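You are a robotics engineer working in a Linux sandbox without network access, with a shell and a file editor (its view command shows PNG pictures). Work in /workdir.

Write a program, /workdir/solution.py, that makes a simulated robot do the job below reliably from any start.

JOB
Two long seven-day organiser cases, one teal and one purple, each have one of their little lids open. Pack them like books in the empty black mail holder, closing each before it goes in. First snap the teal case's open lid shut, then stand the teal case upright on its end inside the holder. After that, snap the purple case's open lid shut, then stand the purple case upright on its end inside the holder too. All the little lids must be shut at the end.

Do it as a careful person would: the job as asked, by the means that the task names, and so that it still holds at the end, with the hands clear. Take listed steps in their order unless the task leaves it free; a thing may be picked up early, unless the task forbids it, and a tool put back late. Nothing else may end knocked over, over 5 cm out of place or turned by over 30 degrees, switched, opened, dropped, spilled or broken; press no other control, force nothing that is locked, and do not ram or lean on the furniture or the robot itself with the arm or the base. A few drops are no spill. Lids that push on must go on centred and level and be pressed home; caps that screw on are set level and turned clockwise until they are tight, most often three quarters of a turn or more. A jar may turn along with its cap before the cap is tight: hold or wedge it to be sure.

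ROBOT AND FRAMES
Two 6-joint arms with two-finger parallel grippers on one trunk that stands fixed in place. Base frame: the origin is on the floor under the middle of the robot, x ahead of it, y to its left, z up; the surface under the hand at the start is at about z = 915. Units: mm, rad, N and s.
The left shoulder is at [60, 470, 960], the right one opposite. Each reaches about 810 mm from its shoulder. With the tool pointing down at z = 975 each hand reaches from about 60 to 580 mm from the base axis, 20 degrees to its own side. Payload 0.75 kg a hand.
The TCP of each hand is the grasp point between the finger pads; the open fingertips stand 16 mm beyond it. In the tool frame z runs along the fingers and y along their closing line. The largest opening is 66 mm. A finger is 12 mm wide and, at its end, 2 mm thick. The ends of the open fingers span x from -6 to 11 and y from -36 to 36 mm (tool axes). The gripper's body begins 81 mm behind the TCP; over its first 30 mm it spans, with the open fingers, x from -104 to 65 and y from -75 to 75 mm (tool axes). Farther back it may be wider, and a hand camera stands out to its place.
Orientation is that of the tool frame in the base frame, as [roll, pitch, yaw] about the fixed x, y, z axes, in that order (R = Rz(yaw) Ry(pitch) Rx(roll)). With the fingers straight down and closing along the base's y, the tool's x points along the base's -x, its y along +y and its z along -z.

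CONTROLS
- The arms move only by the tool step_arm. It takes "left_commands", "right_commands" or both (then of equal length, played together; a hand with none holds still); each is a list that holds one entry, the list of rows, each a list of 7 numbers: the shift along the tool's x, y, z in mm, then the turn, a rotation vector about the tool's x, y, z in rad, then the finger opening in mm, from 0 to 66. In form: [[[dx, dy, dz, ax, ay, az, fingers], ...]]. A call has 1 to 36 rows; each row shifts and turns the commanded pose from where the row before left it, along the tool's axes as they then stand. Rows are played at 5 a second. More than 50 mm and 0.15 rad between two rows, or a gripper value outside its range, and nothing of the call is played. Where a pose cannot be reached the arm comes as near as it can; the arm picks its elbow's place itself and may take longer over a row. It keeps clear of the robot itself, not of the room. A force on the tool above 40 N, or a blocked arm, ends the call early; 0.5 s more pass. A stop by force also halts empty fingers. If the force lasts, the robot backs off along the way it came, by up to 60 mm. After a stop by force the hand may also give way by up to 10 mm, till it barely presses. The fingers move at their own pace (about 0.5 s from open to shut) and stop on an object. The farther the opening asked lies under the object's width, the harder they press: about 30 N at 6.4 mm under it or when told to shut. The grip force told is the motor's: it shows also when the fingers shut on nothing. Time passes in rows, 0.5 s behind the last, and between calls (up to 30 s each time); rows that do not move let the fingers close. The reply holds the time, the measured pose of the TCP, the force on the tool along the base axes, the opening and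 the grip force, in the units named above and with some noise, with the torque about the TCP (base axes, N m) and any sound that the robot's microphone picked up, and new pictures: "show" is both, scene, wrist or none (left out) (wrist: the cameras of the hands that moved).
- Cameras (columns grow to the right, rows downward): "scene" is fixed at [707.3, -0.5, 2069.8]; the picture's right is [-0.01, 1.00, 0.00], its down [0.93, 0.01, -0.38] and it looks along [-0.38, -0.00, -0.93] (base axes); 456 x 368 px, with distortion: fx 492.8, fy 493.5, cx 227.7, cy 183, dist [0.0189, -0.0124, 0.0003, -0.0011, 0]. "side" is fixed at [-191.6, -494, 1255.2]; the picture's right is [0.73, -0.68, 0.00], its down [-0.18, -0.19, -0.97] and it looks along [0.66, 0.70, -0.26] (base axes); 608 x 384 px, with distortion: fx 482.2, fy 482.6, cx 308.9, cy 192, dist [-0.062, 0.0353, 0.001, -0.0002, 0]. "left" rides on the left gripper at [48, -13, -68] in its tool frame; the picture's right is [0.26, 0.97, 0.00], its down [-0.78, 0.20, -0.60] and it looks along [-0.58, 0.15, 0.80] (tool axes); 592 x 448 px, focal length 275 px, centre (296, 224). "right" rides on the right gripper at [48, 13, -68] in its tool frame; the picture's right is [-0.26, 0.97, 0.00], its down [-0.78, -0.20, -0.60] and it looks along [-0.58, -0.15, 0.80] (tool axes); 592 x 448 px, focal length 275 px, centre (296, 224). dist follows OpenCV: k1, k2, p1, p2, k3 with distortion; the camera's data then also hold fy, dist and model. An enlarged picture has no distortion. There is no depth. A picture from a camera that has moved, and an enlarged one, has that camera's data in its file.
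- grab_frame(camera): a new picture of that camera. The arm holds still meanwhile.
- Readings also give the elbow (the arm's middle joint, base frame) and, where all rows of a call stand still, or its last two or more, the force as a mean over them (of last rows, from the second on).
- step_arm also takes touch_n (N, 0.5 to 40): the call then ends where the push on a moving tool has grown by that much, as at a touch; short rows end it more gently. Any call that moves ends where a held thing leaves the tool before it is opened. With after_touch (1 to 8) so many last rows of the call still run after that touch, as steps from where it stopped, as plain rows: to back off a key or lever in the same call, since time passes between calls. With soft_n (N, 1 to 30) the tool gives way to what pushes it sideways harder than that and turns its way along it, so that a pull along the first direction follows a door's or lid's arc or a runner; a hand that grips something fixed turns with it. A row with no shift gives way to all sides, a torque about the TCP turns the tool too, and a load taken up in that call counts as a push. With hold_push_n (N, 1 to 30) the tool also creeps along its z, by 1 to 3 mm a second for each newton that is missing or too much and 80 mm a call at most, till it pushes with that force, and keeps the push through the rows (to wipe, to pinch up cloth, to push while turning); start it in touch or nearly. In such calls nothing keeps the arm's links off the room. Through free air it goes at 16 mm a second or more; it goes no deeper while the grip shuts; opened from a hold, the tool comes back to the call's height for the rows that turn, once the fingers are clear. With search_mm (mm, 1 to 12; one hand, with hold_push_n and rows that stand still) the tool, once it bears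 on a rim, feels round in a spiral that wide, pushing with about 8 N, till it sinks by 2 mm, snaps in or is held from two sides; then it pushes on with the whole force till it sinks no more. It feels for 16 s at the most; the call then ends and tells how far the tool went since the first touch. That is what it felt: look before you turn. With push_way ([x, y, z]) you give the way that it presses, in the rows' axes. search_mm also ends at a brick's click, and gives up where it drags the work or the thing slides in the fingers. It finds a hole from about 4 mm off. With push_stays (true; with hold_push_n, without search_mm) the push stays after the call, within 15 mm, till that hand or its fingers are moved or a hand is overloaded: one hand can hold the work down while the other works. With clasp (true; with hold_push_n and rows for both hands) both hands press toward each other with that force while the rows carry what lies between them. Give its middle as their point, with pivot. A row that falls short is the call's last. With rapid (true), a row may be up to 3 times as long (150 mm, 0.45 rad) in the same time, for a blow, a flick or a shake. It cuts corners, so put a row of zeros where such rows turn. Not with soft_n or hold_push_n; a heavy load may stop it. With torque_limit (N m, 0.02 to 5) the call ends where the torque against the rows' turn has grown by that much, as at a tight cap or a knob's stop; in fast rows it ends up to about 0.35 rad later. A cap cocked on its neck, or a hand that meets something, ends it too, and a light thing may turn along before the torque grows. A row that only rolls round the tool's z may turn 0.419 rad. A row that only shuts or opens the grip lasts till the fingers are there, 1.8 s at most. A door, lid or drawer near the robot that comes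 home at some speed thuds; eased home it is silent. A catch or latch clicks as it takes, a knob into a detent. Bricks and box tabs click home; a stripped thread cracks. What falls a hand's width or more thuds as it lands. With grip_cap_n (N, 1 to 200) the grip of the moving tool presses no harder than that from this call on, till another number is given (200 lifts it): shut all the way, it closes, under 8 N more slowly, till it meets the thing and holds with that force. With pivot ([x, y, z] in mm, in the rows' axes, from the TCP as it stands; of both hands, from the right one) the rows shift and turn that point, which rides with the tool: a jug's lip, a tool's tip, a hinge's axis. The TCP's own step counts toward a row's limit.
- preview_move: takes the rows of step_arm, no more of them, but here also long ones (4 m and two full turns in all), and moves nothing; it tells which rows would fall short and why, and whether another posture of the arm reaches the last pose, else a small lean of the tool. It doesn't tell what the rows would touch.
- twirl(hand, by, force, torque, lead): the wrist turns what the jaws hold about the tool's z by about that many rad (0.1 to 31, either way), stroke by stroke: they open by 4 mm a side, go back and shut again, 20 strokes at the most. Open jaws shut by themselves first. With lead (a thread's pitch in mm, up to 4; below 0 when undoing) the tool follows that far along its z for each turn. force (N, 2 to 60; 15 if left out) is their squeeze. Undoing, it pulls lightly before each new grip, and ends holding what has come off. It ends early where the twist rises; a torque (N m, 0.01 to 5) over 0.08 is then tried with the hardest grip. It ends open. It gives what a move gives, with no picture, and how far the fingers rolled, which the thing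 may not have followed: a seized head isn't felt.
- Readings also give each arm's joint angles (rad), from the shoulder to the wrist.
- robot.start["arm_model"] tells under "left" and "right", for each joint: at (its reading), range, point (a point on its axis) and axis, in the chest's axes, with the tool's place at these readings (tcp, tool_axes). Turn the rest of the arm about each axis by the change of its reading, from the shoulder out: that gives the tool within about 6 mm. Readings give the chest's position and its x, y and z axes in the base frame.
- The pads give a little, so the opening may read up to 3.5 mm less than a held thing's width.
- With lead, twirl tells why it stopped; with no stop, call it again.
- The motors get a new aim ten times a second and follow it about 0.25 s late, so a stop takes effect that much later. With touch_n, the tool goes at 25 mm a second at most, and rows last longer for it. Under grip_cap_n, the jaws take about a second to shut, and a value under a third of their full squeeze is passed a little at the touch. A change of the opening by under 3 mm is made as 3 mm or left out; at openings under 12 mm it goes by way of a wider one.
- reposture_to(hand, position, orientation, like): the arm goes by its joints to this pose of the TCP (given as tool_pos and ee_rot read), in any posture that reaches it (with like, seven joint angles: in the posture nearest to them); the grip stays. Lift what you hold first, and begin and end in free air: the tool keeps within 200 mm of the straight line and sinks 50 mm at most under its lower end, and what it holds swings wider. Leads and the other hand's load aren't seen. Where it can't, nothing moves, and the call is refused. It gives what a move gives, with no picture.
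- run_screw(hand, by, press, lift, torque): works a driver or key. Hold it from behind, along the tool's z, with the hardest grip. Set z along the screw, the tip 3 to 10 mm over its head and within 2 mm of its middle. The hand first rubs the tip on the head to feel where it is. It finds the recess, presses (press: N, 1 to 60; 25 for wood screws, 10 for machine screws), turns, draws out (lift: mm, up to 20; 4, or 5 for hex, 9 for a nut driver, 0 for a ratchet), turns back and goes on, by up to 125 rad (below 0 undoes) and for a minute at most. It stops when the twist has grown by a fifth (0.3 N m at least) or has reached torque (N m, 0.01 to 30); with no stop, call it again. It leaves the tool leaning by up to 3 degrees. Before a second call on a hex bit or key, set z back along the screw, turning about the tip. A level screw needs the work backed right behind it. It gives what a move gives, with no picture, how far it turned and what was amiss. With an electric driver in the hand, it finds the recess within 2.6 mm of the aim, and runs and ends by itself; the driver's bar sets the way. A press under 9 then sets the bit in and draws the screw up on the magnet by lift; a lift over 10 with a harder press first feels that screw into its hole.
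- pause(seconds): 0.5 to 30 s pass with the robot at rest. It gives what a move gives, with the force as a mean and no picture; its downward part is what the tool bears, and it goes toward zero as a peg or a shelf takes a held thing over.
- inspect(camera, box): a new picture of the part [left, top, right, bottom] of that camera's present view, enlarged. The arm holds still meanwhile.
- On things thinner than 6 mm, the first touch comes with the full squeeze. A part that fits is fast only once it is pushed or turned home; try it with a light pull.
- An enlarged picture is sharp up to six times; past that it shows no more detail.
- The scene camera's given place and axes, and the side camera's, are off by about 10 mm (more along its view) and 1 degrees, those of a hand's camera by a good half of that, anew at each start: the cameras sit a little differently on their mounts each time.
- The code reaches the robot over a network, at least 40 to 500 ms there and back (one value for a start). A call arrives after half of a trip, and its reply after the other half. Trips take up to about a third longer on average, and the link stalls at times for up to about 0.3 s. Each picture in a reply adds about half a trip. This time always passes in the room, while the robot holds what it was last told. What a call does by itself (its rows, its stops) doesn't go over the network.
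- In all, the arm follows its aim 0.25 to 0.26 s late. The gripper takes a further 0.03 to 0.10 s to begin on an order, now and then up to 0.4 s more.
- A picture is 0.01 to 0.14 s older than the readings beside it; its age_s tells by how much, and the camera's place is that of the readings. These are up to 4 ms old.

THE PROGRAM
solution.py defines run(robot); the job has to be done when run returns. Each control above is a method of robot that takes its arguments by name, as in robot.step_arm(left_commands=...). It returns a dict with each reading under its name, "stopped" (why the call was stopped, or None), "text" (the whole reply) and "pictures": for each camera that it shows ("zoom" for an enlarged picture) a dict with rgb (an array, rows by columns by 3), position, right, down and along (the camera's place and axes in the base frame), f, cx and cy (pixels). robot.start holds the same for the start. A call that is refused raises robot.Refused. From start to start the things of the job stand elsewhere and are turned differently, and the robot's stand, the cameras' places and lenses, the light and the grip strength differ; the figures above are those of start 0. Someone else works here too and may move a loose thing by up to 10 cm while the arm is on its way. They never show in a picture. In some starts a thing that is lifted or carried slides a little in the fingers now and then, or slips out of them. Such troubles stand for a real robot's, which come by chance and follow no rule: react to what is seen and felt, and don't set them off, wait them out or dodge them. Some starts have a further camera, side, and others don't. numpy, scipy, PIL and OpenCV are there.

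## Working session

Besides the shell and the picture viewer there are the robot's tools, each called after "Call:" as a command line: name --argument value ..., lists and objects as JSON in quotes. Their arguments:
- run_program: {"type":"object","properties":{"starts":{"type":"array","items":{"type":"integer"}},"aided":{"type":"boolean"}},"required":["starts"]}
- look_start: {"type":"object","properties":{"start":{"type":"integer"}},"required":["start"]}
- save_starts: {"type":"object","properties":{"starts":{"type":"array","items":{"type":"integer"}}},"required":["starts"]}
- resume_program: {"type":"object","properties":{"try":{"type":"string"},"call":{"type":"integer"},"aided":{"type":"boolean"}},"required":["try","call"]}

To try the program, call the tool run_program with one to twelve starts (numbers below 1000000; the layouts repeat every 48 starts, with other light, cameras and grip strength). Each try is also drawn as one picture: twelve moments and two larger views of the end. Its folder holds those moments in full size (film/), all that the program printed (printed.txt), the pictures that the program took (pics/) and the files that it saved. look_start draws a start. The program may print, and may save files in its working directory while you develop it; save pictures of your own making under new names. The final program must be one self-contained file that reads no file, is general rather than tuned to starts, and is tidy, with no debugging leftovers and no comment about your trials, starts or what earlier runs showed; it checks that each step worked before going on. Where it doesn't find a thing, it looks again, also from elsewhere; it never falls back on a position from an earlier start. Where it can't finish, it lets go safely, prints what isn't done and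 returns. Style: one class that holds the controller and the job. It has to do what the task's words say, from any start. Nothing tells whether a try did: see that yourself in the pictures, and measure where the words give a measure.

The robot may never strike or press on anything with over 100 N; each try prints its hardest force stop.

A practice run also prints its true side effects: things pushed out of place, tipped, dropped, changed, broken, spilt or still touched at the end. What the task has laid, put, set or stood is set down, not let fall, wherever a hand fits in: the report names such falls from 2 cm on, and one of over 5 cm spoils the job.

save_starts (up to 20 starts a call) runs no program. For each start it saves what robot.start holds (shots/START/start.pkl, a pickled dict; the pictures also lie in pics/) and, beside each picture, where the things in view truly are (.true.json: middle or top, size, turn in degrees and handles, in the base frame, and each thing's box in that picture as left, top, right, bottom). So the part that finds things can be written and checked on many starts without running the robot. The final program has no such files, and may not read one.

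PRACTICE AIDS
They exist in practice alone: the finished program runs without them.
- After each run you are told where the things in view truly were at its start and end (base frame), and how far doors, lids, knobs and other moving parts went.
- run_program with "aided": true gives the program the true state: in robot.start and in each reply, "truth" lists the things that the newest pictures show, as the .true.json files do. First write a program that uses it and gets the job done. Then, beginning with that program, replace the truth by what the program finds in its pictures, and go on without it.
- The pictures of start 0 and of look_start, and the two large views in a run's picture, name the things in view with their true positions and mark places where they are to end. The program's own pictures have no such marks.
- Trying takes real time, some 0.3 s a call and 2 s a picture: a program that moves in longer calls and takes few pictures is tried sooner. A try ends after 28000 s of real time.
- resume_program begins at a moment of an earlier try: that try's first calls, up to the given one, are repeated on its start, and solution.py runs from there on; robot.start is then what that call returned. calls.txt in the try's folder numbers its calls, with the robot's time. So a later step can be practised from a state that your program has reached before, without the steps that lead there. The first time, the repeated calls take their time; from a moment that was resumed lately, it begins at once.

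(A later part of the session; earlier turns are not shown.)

```bash
cd /workdir; cat src/vision.py
```

```text
# ---------------------------------------------------------------- pictures

def make_view(picture):
    """A picture, undistorted and white-balanced, with its camera's matrix K and given pose T."""
    K = np.array([[picture["f"], 0, picture["cx"] - 0.5],
                  [0, picture.get("fy", picture["f"]), picture["cy"] - 0.5], [0, 0, 1]])
    rgb = np.ascontiguousarray(picture["rgb"])
    if picture.get("dist") is not None:
        rgb = cv2.undistort(rgb, K, np.array(picture["dist"], float))
    im = cv2.GaussianBlur(rgb.astype(np.float32), (0, 0), 0.7)
    some = im[::3, ::3].reshape(-1, 3)
    grey = some[(some.mean(1) > 70) & (some.max(1) < 250) & (np.ptp(some, axis=1) < 0.3 * some.mean(1))]
    if len(grey) > 100:
        grey = grey[grey.mean(1) >= np.median(grey.mean(1))]
        im /= np.median(grey / grey.mean(1, keepdims=True), 0)
    R = Rotation.from_matrix(np.c_[picture["right"], picture["down"], picture["along"]]).as_matrix()
    return Record(T=pose(R, picture["position"]), K=K, im=im, size=np.array(im.shape[1::-1]))


def likeness(im, name):
    """How surely, from 0 to 1, pixels have the colour of the thing named."""
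    r, g, b = np.moveaxis(im, -1, 0)
    y = (r + g + b) / 3 + 25
    if name == "teal":
        like = ((np.minimum(g, b + 0.05 * y) - r - np.maximum(0, b - g - 0.12 * y)) / y - 0.06) / 0.11
    elif name == "purple":
        like = np.minimum(np.minimum(r + 0.08 * y, b) - g - np.maximum(0, r - b), 4 * (r - g) + 0.1 * y) / y * 10 - 1
    else:
        like = np.log(150 / (np.maximum(np.maximum(r, g), b) + 4)) / 3.2
    return np.clip(like, 0, 1)


def project(view, X):
    return X[..., :2] / np.maximum(X[..., 2:], 1) * view.K.diagonal()[:2] + view.K[:2, 2]


def rays_through(view, u):
    return np.c_[(u - view.K[:2, 2]) / view.K.diagonal()[:2], np.ones(len(u))]


def sample(im, u):
    """An image's values at the places u (sets, points, 2); zero outside it."""
    parts = np.array_split(np.asarray(u, np.float32), len(u) // 30000 + 1)
    return np.concatenate([cv2.remap(im, part, None, cv2.INTER_LINEAR) for part in parts])


def cast(boxes, origin, rays):
    """For each ray, the first box that it hits (or -1), how far along the ray, and on which axis' face."""
    which, far, axis = np.full(len(rays), -1), np.full(len(rays), np.inf), np.zeros(len(rays), int)
    for i, (T, half) in enumerate(boxes):
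        o, d = (origin - T[:3, 3]) @ T[:3, :3], rays @ T[:3, :3]
        d[np.abs(d) < 1e-9] = 1e-9
        entries = (-np.sign(d) * half - o) / d
        entry = entries.max(1)
        hit = (entry < ((np.sign(d) * half - o) / d).min(1)) & (entry > 0) & (entry < far)
        which[hit], far[hit], axis[hit] = i, entry[hit], entries[hit].argmax(1)
    return which, far, axis


def depth_map(view, eye, centres, radii, boxes):
    """For a camera at 'eye', how near the given balls and boxes are at each pixel, or close beside it."""
    w, h = view.size // 4
    X, depth = apply(inv(eye), centres), np.full((h, w), 1e4, np.float32)
    for i in np.argsort(-X[:, 2]):
        if X[i, 2] > radii[i] + 12:
            u = np.clip(project(view, X[i]) / 4, -1e4, 1e4).round().astype(int).tolist()
            cv2.circle(depth, u, int(radii[i] * view.K[0, 0] / X[i, 2] / 4 + 0.7), X[i, 2], -1)
    rays = rays_through(view, np.c_[tuple(grid(np.arange(h), np.arange(w))[::-1])] * 4 + 1.5)
    depth = np.minimum(depth, cast(moved(inv(eye), boxes), np.zeros(3), rays)[1].reshape(h, w).astype(np.float32))
    return cv2.resize(cv2.erode(depth, np.ones((3, 3))), view.size.tolist(), interpolation=cv2.INTER_NEAREST)


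# ---------------------------------------------------------------- matching a thing's shape to a picture
# A sight is one thing in one picture: its name and open lids, the view, the depth of what may hide it,
# and the chains of frames that lead to the camera (eye) and to the thing. M is its pose before the camera.

def edge_points(boxes, step):
    """Points along the boxes' edges, with the edges' directions and the ways that point out of the box."""
    found = []
    for (T, half), k, s, t in product(boxes, range(3), (-1, 1), (-1, 1)):
        if half[k] >= 2:
            n = max(1, int(2 * half[k] / step))
            out = np.roll([0, s, t], k)
            X = out * half + np.outer((2 * np.arange(n) + 1) / n - 1, np.eye(3)[k] * half)
            found.append(np.c_[apply(T, X), np.tile(np.r_[T[:3, k], T[:3, :3] @ out], (n, 1))])
    return np.split(np.vstack(found), 3, 1)


def mouth_points(step):
    """Like edge_points, round the holder's mouth."""
    x, y = HOLDER_END - WALL, HOLDER_SIDE - WALL
    P, D, out = edge_points([box((-x, -y, RIM), (x, y, RIM))], step)
    return P[out[:, 2] > 0], D[out[:, 2] > 0], out[out[:, 2] > 0] * (1, 1, 0)


def finger_points(opening):
    """Like edge_points, along the fingers' outline as their own camera sees it."""
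    lines = [((18.2, 20.7, -30), (8.3, 0.2, 18), (0, 1, 0.3), np.linspace(0.25, 0.96, 20)),
             ((8.3, -0.2, 18), (-1.7, -0.3, 17.8), (0, -1, 1), np.linspace(0.25, 0.8, 6)),
             ((-1.7, -0.3, 17.8), (-17.8, 3.9, -30), (-1, -1, 0), np.linspace(0.04, 0.9, 20))]
    found = []
    for s, (a, b, out, shares) in product((-1, 1), lines if opening > 20 else lines[:1]):
        way = np.subtract(b, a)
        found += [np.array([a + t * way + (0, opening / 2, 0), way / np.linalg.norm(way), out]) * (1, s, 1)
                  for t in shares]
    return np.swapaxes(found, 0, 1)


def rough_fit(sight, M):
    """How well poses M fill a thing's outline with its colour and leave the surroundings free of it."""
    if sight.name == "holder":
        P, _, out = map(np.vstack, zip(edge_points(holder_solid(), 60), mouth_points(18)))
        margin, gain, least = 7, 4, 0.3
    else:
        P, _, out = edge_points([box((-CASE_END, -26, 0), (CASE_END, 22, 28))], 22)
        margin, gain, least = 7, 0.7, 0.45
    like, scores = likeness(sight.view.im, sight.name), []
    for part in np.array_split(M, len(M) // 5000 + 1):
        X = apply(part, P - margin * out)
        u = project(sight.view, X)
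        inner, outer = sample(like, u), sample(like, project(sight.view, apply(part, P + margin * out)))
        score = np.clip(gain * (inner - outer), -1, 1) + 0.3 * inner + np.minimum(inner / least - 1, 0)
        scores.append((score * (sample(sight.depth, u) > np.maximum(X[..., 2], 1))).mean(1))
    return np.concatenate(scores)


def finger_contrast(sight, M):
    """How well the fingers' outline, at poses M, follows steps of brightness in a picture."""
    (P, _, out), Y = finger_points(sight.opening), np.log(sight.view.im.max(2) + 10)
    inner, outer = (sample(Y, project(sight.view, apply(M, P + s * out))) for s in (-0.6, 0.6))
    return np.minimum(np.maximum((outer - inner) / 0.5, (inner - outer) / 0.8), 1).mean(1)


def seen_edges(sight, M, boxes, P, D):
    """Of edge points P with directions D, those in sight: indices, pixels, normals, what lies on each side."""
    view, X, eye = sight.view, apply(M, P), inv(M)[:3, 3]
    u = project(view, X)
    along = project(view, X + D @ M[:3, :3].T) - u
    length = np.linalg.norm(along, axis=1)
    ok = (X[:, 2] > 15) & (u > 6).all(1) & (u < view.size - 7).all(1) & (length * X[:, 2] > 0.2 * view.K[0, 0])
    i = np.flatnonzero(ok & (sample(sight.depth, u[None])[0] > X[:, 2]))
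    i = i[cast(boxes, eye, P[i] - eye)[1] > 1 - 1 / X[i, 2]]
    n = along[i] / length[i, None] @ [[0, 1], [-1, 0]]
    return i, u[i], n, [cast(boxes, eye, rays_through(view, u[i] + s * n) @ M[:3, :3]) for s in (-1.5, 1.5)]


def profiles(view, u, n, reach):
    """The picture along the normals n through the pixels u."""
    steps, along = np.arange(-reach - 5, reach + 6)[:, None], n @ [[0, 1], [-1, 0]]
    places = [np.clip((u + k * along)[:, None] + steps * n[:, None], 0, view.size - 1) for k in (-1.5, 0, 1.5)]
    return sum(sample(view.im, place) for place in places) / 3


def ahead(A, *steps):
    """The mean of profiles A so many pixels farther along."""
    return sum(np.roll(A, -k, axis=1) for k in steps) / len(steps)


def best_steps(P, u, n, score, fine, least):
    """The match of edge points P: in each profile the best scoring place, refined on the peak of 'fine'."""
    reach, row = score.shape[1] // 2 - 5, np.arange(len(score))
    steps = np.arange(-reach - 5, reach + 6)
    k = (score * np.exp(-0.6 * (steps / reach) ** 2) * (np.abs(steps) <= reach)).argmax(1)
    value, k = score[row, k], np.clip(k, 2, len(steps) - 3)
    k += np.argmax([fine[row, k + j] for j in (-1, 0, 1)], 0) - 1
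    a, b, c = (fine[row, k + j] for j in (-1, 0, 1))
    offset = steps[k] + np.clip(0.5 * (a - c) / np.minimum(a - 2 * b + c, -1e-6), -0.5, 0.5)
    return Record(P=P, n=n, u=u + offset[:, None] * n, weight=np.clip(2 * value, 0, 1) * (value > least))


def match_case(sight, M, reach):
    """A case's outline and, once it is nearly in place, the lids' borders and the seams between them."""
    boxes, scale = case_boxes(sight.lids), sight.view.K[0, 0] / max(60, np.linalg.norm(M[:3, 3]))
    P, D, _ = edge_points(boxes, np.clip(6 / scale, 2.5, 6))
    seams = [(LID_PITCH * (i - 2.5), y, 27.8) for i in range(LIDS - 1) if not {i, i + 1} & set(sight.lids)
             for y in np.linspace(-27, 19, 12)]
    is_seam = np.r_[np.zeros(len(P), bool), np.ones(len(seams), bool)]
    P, D = np.vstack([P] + seams), np.vstack([D] + [(0, 1, 0)] * len(seams))
    i, u, n, (A, B) = seen_edges(sight, M, boxes, P, D)
    a, b = (np.where(which < 0, 0, 1 + which % 2) for which, _, _ in (A, B))    # nothing, body or tab, lid
    n[a < b] *= -1
    in_seam = (np.abs(P[i, 0] % LID_PITCH - 17) < 1.5) & (np.abs(P[i, 0]) < 110) & (P[i, 2] < 29) & (D[i, 1] > 0.9)
    outline = ~in_seam & (a * b == 0) & (a + b > 0)
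    border = ~in_seam & (a * b == 2) & (np.where(a < b, B[2], A[2]) == 2)
    keep = outline | (reach <= 8) & (is_seam[i] | border)
    if keep.sum() < 8:
        return None
    i, u, n, outline = i[keep], u[keep], n[keep], outline[keep, None]
    I, seam = profiles(sight.view, u, n, reach), is_seam[i, None]
    C, Y = likeness(I, sight.name), np.log(I.mean(2) + 15)
    slope = np.linalg.norm(ahead(I, 1) - ahead(I, -1), axis=2)
    inner, outer, w = ahead(C, -2, -3), ahead(C, 2, 3), int(np.clip(round(1.3 * scale + 0.5), 2, 4))
    edge = np.maximum(inner - outer, 0) * np.minimum(1, 0.4 + slope / 60) * (1 + slope / 400)
    fall = 2 * np.maximum(ahead(Y, -1) - ahead(Y, 1), 0) * inner * outer
    dip = 3 * np.maximum(np.minimum(ahead(Y, w), ahead(Y, -w)) - Y, 0) * ahead(C, w) * ahead(C, -w)
    score = np.where(outline, edge, np.where(seam, dip, fall))
    return best_steps(P[i], u, n, score, np.where(seam, -Y, slope), 0.2)


def match_dark(sight, M, reach):
    """The outline of the black fingers, or that of the black holder and of its mouth, which is darker still."""
    if sight.name in LENSES:
        boxes, (P, D, out) = [], finger_points(sight.opening)
        count, reach = len(P), min(reach, 4)
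    else:
        boxes, step = holder_solid(), np.clip(6 * np.linalg.norm(M[:3, 3]) / sight.view.K[0, 0], 3, 8)
        P, D, out = map(np.vstack, zip(mouth_points(step), edge_points(boxes, step)))
        count = len(mouth_points(step)[0])
    i, u, n, (A, B) = seen_edges(sight, M, boxes, P, D)
    outward = ((project(sight.view, apply(M, P[i] + out[i])) - u) * n).sum(1) > 0
    n[np.where(i < count, ~outward, A[0] < 0)] *= -1
    keep = (i < count) != ((A[0] < 0) != (B[0] < 0))
    if keep.sum() < 8:
        return None
    G = profiles(sight.view, u[keep], n[keep], reach).max(2)
    Y, dark = np.log(G + 10), np.clip((120 - np.minimum(ahead(G, -2), ahead(G, -3))) / 40, 0, 1)
    rise = np.maximum(ahead(Y, 1, 2) - ahead(Y, -1, -2), 0) * dark
    return best_steps(P[i][keep], u[keep], n[keep], rise, ahead(G, 1) - ahead(G, -1), 0.18)


def match(sight, M, reach):
    return (match_case if sight.name in COLOURS else match_dark)(sight, M, reach)


def misses(view, M, found):
    """How many pixels the edges found lie beside those of the thing at M."""
    return ((found.u - project(view, apply(M, found.P))) * found.n).sum(1)


def agreement(sight, M):
    """How many edge points of a thing at M are seen in their place, and how many were looked for."""
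    found = match(sight, M, 4)
    if found is None:
        return np.zeros(2)
    return np.array([((np.abs(misses(sight.view, M, found)) < 1.6) & (found.weight > 0)).sum(), len(found.P)])


# ---------------------------------------------------------------- the belief about where everything is
# It holds the poses of the fixed cameras, of each real hand against its reading, of each hand's lens
# and of the things, and each arm's true joint angles less their readings, with the covariance of all errors.

LENSES = ("left lens", "right lens")
FRAMES = ("scene", "side", "left", "right", "holder") + LENSES + COLOURS
OFFSETS = ("left joints", "right joints")
BLOCK = {name: slice(6 * i, 6 * i + 6) for i, name in enumerate(FRAMES + OFFSETS)}
LEVEL = np.array([1, 1, 0.03, 0.01, 0.01, 0.4])      # the doubt about a thing that lies on the counter
ANYHOW = np.array([1, 1, 0.7, 0.7, 0.7, 0.7])       # and about one that may have turned any way


def loosen(belief, name, spread):
    """Add to the doubt about a frame's shifts (mm) and turns (degrees) along its parent's axes."""
    belief.cov[BLOCK[name], BLOCK[name]] += np.diag((np.asarray(spread) * np.repeat([1, DEG], 3)) ** 2)


def assume(belief, name, T, spread):
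    belief.pose[name] = T
    belief.cov[BLOCK[name]] = belief.cov[:, BLOCK[name]] = 0
    loosen(belief, name, spread)


def blank_belief():
    return Record(pose=dict.fromkeys(FRAMES, np.eye(4)), offsets=dict.fromkeys(OFFSETS, np.zeros(6)),
                  cov=np.diag(np.repeat([1, (1.3 * DEG) ** 2], (6 * len(FRAMES), 6 * len(OFFSETS)))))


def copy_of(belief):
    return Record(pose=dict(belief.pose), offsets=dict(belief.offsets), cov=belief.cov.copy())


def carry_over(belief, side, change):
    """Let a hand's error follow its joints' offsets to a posture in which the tool's jacobian differs by 'change'."""
    F = np.eye(len(belief.cov))
    F[BLOCK[side], BLOCK[side + " joints"]] = change
    belief.pose[side] = nudge(belief.pose[side], change @ belief.offsets[side + " joints"])
    belief.cov = F @ belief.cov @ F.T


def chained(belief, chain):
    """The pose at the end of a chain of given poses and named frames."""
    T = np.eye(4)
    for link in chain:
        T = T @ (belief.pose[link] if isinstance(link, str) else link)
    return T


def relation(belief, sight):
    """A thing's pose before the camera, and how that follows the errors of the frames."""
    to_camera = inv(chained(belief, sight.eye))
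    M, J = to_camera @ chained(belief, sight.thing), np.zeros((6, len(belief.cov)))
    for chain, sign in ((sight.thing, 1), (sight.eye, -1)):
        for k, link in enumerate(chain):
            if isinstance(link, str):
                parent = to_camera @ chained(belief, chain[:k])
                R, lever = parent[:3, :3], M[:3, 3] - (parent @ belief.pose[link])[:3, 3]
                J[:, BLOCK[link]] += sign * np.block([[R, np.cross(R.T, lever).T], [0 * R, R]])
    return M, J


def rough_pose(belief, sight):
    """The pose before the camera, among those that the belief allows, that fits the picture best."""
    M, J = relation(belief, sight)
    root, best = np.linalg.cholesky(J @ belief.cov @ J.T + 1e-9 * np.eye(6)), np.zeros(6)
    for scale in (1.3, 0.6, 0.3, 0.15):
        draws = best + scale * np.vstack([np.zeros(6), np.random.default_rng(int(100 * scale)).normal(size=(500, 6))])
        best = draws[(rough_fit(sight, nudge(M, draws @ root.T)) - 0.002 * (draws ** 2).sum(1)).argmax()]
    return nudge(M, root @ best)


def rough_errors(belief, sights, count):
    """Distinct errors of the frames, among those that the belief allows, that best fit one camera's sights."""
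    relations, rng = [relation(belief, sight) for sight in sights], np.random.default_rng(0)
    scene = relation(belief, Record(eye=sights[0].eye, thing=["holder"]))[1]
    basis = np.linalg.solve(np.linalg.cholesky(scene @ belief.cov @ scene.T), scene @ belief.cov)

    def fit(draws):
        fits = [rough_fit(sight, nudge(M, draws @ basis @ J.T)) for sight, (M, J) in zip(sights, relations)]
        return sum(fits) - 0.002 * (draws ** 2).sum(1)

    draws = rng.normal(0, 1.3, (6000, 6))
    scores = fit(draws)
    for _ in range(count):
        best = draws[scores.argmax()]
        scores[np.linalg.norm(draws - best, axis=1) < 1.5] = -np.inf
        for scale in (0.3, 0.12):
            near = best + rng.normal(0, scale, (150, 6))
            best = near[fit(near).argmax()]
        yield best @ basis


def corrected(belief, errors):
    return {name: nudge(belief.pose[name], errors[BLOCK[name]]) for name in FRAMES}


def adjusted(belief, sights, start=None):
    """The belief that fits both the old one and the sights; the search may start from given errors of the frames."""
    new, prior = copy_of(belief), np.linalg.inv(belief.cov)
    offset = np.zeros(len(prior)) if start is None else start
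    new.pose, rough = corrected(belief, offset), [sight for sight in sights if sight.name in COLOURS and start is None]
    for reach in [None] * bool(rough) + [14, 8, 5, 3]:
        if reach is None:
            matches = [(sight, match(sight, rough_pose(new, sight), 14)) for sight in rough]
        else:
            matches = [(sight, match(sight, relation(new, sight)[0], reach)) for sight in sights]
        for width in (40, 15, 6, 3) if reach is None else np.maximum(reach / np.array([2, 3, 4]), 0.9):
            A, b = prior.copy(), -prior @ offset
            for sight, found in matches:
                if found is not None:
                    M, J = relation(new, sight)
                    X, r = apply(M, found.P), misses(sight.view, M, found)
                    g = found.n * sight.view.K.diagonal()[:2] / X[:, 2:]
                    g = np.c_[g, -(g * X[:, :2]).sum(1) / X[:, 2]]
                    J = np.c_[g, np.cross(X - M[:3, 3], g)] @ J
                    weight = found.weight / (1 + (r / width) ** 2) ** 2 / (2 * min(width, 2)) ** 2
                    A, b = A + J.T @ (J * weight[:, None]), b + J.T @ (r * weight)
            offset = offset + np.linalg.solve(A, b)
            new.pose = corrected(belief, offset)
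    new.offsets = {name: belief.offsets[name] + offset[BLOCK[name]] for name in OFFSETS}
    new.cov = np.linalg.inv(A)
    return new


def poses_on_counter(belief, sights, rests, around, reach):
    """Poses on the counter, in any of the ways to rest, at the spots where the sights show a thing's colour."""
    steps = np.arange(-reach, reach + 1, 14)
    x, y = grid(around[0] + steps, around[1] + steps)
    spots, likes = np.c_[x, y, 0 * x + COUNTER_Z], np.zeros(len(x))
    for sight in sights:
        X = apply(inv(chained(belief, sight.eye)), spots + (0, 0, RIM if sight.name == "holder" else 20))
        like, u = cv2.dilate(likeness(sight.view.im, sight.name), np.ones((9, 9))), project(sight.view, X)[None]
        likes += np.where(sample(sight.depth, u) > X[:, 2], sample(like, u), 0.5)[0] / len(sights)
    spots = spots[np.argsort(-likes)[:np.clip((likes > 0.45).sum(), 20, 900 / np.sqrt(len(rests))).astype(int)]]
    spot, yaw, rest = grid(np.arange(len(spots)), np.arange(0, 360, 10) * DEG, np.arange(len(rests)))
    return pose(turn(2, yaw), spots[spot]) @ np.array(rests)[rest]


def propped_rests():
    """The ways in which a case can lie with one end on something."""
    T = (pose(turn(1, np.array([-28, -17, -8, 8, 17, 28]) * DEG))[:, None] @ RESTS).reshape(-1, 4, 4)
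    return shift(z=-COUNTER_Z - height_of(T)) @ T


def poses_in_holder():
    """Poses, in the holder's frame, in which a case may stand or lean in it."""
    x, y, across, along, facing, end = np.random.default_rng(0).uniform(-1, 1, (6, 60000))
    R = turn(1, 55 * DEG * along ** 3) @ turn(0, 18 * DEG * across ** 3) @ turn(2, np.pi * facing)
    K = pose(R @ turn(1, np.sign(end) * np.pi / 2), np.c_[90 * x, 25 * y, 0 * x] + CASE_END * R[:, :, 2]) @ shift(z=-13)
    K = shift(z=FLOOR - COUNTER_Z - height_of(K)) @ K
    return K[gaps(apply(K, CASE_POINTS), 0, holder_walls(np.eye(4), 60)) > -4]


def poses_in_hand(slip):
    """Poses to which a case may have slid in the fingers from 'slip'."""
    rng = np.random.default_rng(0)
    spread = np.array([20, 2, 20, 8 * DEG, 35 * DEG, 8 * DEG]) * rng.uniform(0.1, 1.3, (8000, 1))
    return nudge(slip, spread * rng.normal(size=spread.shape))


def lens_poses(given, sights):
    """The few distinct poses of a hand's lens, near the given one, that fit its sights of the fingers best."""
    rng = np.random.default_rng(0)
    T = shift(*rng.normal(0, 5.5, (3, 8000))) @ given
    scores = sum(finger_contrast(sight, inv(T)) for sight in sights)
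    for _ in range(4):
        near = shift(*rng.normal(0, 1, (3, 300))) @ T[scores.argmax()]
        scores[np.linalg.norm(T[:, :3, 3] - near[:, :3, 3].mean(0), axis=1) < 4] = -np.inf
        yield near[sum(finger_contrast(sight, inv(near)) for sight in sights).argmax()]


def fit_at(belief, sights, T):
    """The rough fit of a thing to its sights for each of the poses T of its frame."""
    trial = Record(pose={**belief.pose, sights[0].name: T})
    return sum(rough_fit(sight, inv(chained(belief, sight.eye)) @ chained(trial, sight.thing)) for sight in sights)


def best_fits(belief, sights, T, count, free=LEVEL):
    """The distinct poses, near those given and changed only in the 'free' ways, that fit the sights best."""
    draws = np.random.default_rng(0).normal(size=(300, 6)) * free * np.repeat([1, DEG], 3)
    scores, places = fit_at(belief, sights, T), []
    for _ in range(count):
        best = T[scores.argmax()]
        alike = np.einsum("nij,ij->n", T[:, :3, :3], best[:3, :3]) > 2.7
        scores[alike & (np.linalg.norm(T[:, :3, 3] - best[:3, 3], axis=1) < 45)] = -np.inf
        for scale in (7, 3):
            near = nudge(best, scale * draws)
            best = near[fit_at(belief, sights, near).argmax()]
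        places.append(best)
    return np.array(places)[np.argsort(-fit_at(belief, sights, np.array(places)))]


def edge_counts(belief, sights):
    return sum(agreement(sight, relation(belief, sight)[0]) for sight in sights)


def support(belief, sights):
    """The edge points seen in their place, less those that are missing; few of these count, as a view may be barred."""
    return sum(max(edge_counts(belief, [sight]) @ (2, -1), -30) for sight in sights)


def share_seen(belief, sights):
    seen, sought = edge_counts(belief, sights)
    return (seen + 2) / (sought + 4)


def realigned(belief, mount, sights, own):
    """Like adjusted, after a wide search for the pose of the frame that carries the camera with the 'own' sights."""
    doubtful = copy_of(belief)
    loosen(doubtful, mount, (6, 6, 6, 1.5, 1.5, 1.5))
    start = max(rough_errors(doubtful, own, 14), key=lambda errors: support(adjusted(doubtful, own, errors), own))
    return adjusted(doubtful, sights, start)


def with_lids(sights, lids):
    return [Record(**{**vars(sight), "lids": lids}) for sight in sights]


def read_lids(belief, sights, angles=(70,), fewest=0):
    """The open lids of a case, with their angles, as they fit the sights best."""
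    lids, score = {}, support(belief, with_lids(sights, {}))
    while True:
        options = [{**lids, i: angle * DEG} for i in range(LIDS) if i not in lids for angle in angles]
        scores = [support(belief, with_lids(sights, option)) for option in options]
        if len(lids) >= fewest and max(scores, default=-np.inf) < score + 20:
            return lids
        lids, score = options[int(np.argmax(scores))], max(scores)


def refitted(belief, sights, T, spread):
    """The belief that fits the sights of a thing which is taken to be near T."""
    guess = copy_of(belief)
    assume(guess, sights[0].name, T, spread)
    return adjusted(guess, with_lids(sights, {}))


def identify(belief, sights, places, spread, fewest_lids=0):
    """Of the places where a thing may be, the one best borne out, with the belief and the open lids there."""
    results = []
    for T in places:
        fitted = refitted(belief, sights, T, spread)
        may_be_open = sights[0].name in COLOURS and T[2, 2] > -0.5
        lids = read_lids(fitted, sights, fewest=fewest_lids) if may_be_open else {}
        seen = with_lids(sights, lids)
        results.append(Record(score=support(fitted, seen), share=share_seen(fitted, seen), belief=fitted, lids=lids))
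    return max(results, key=lambda result: result.score)
```

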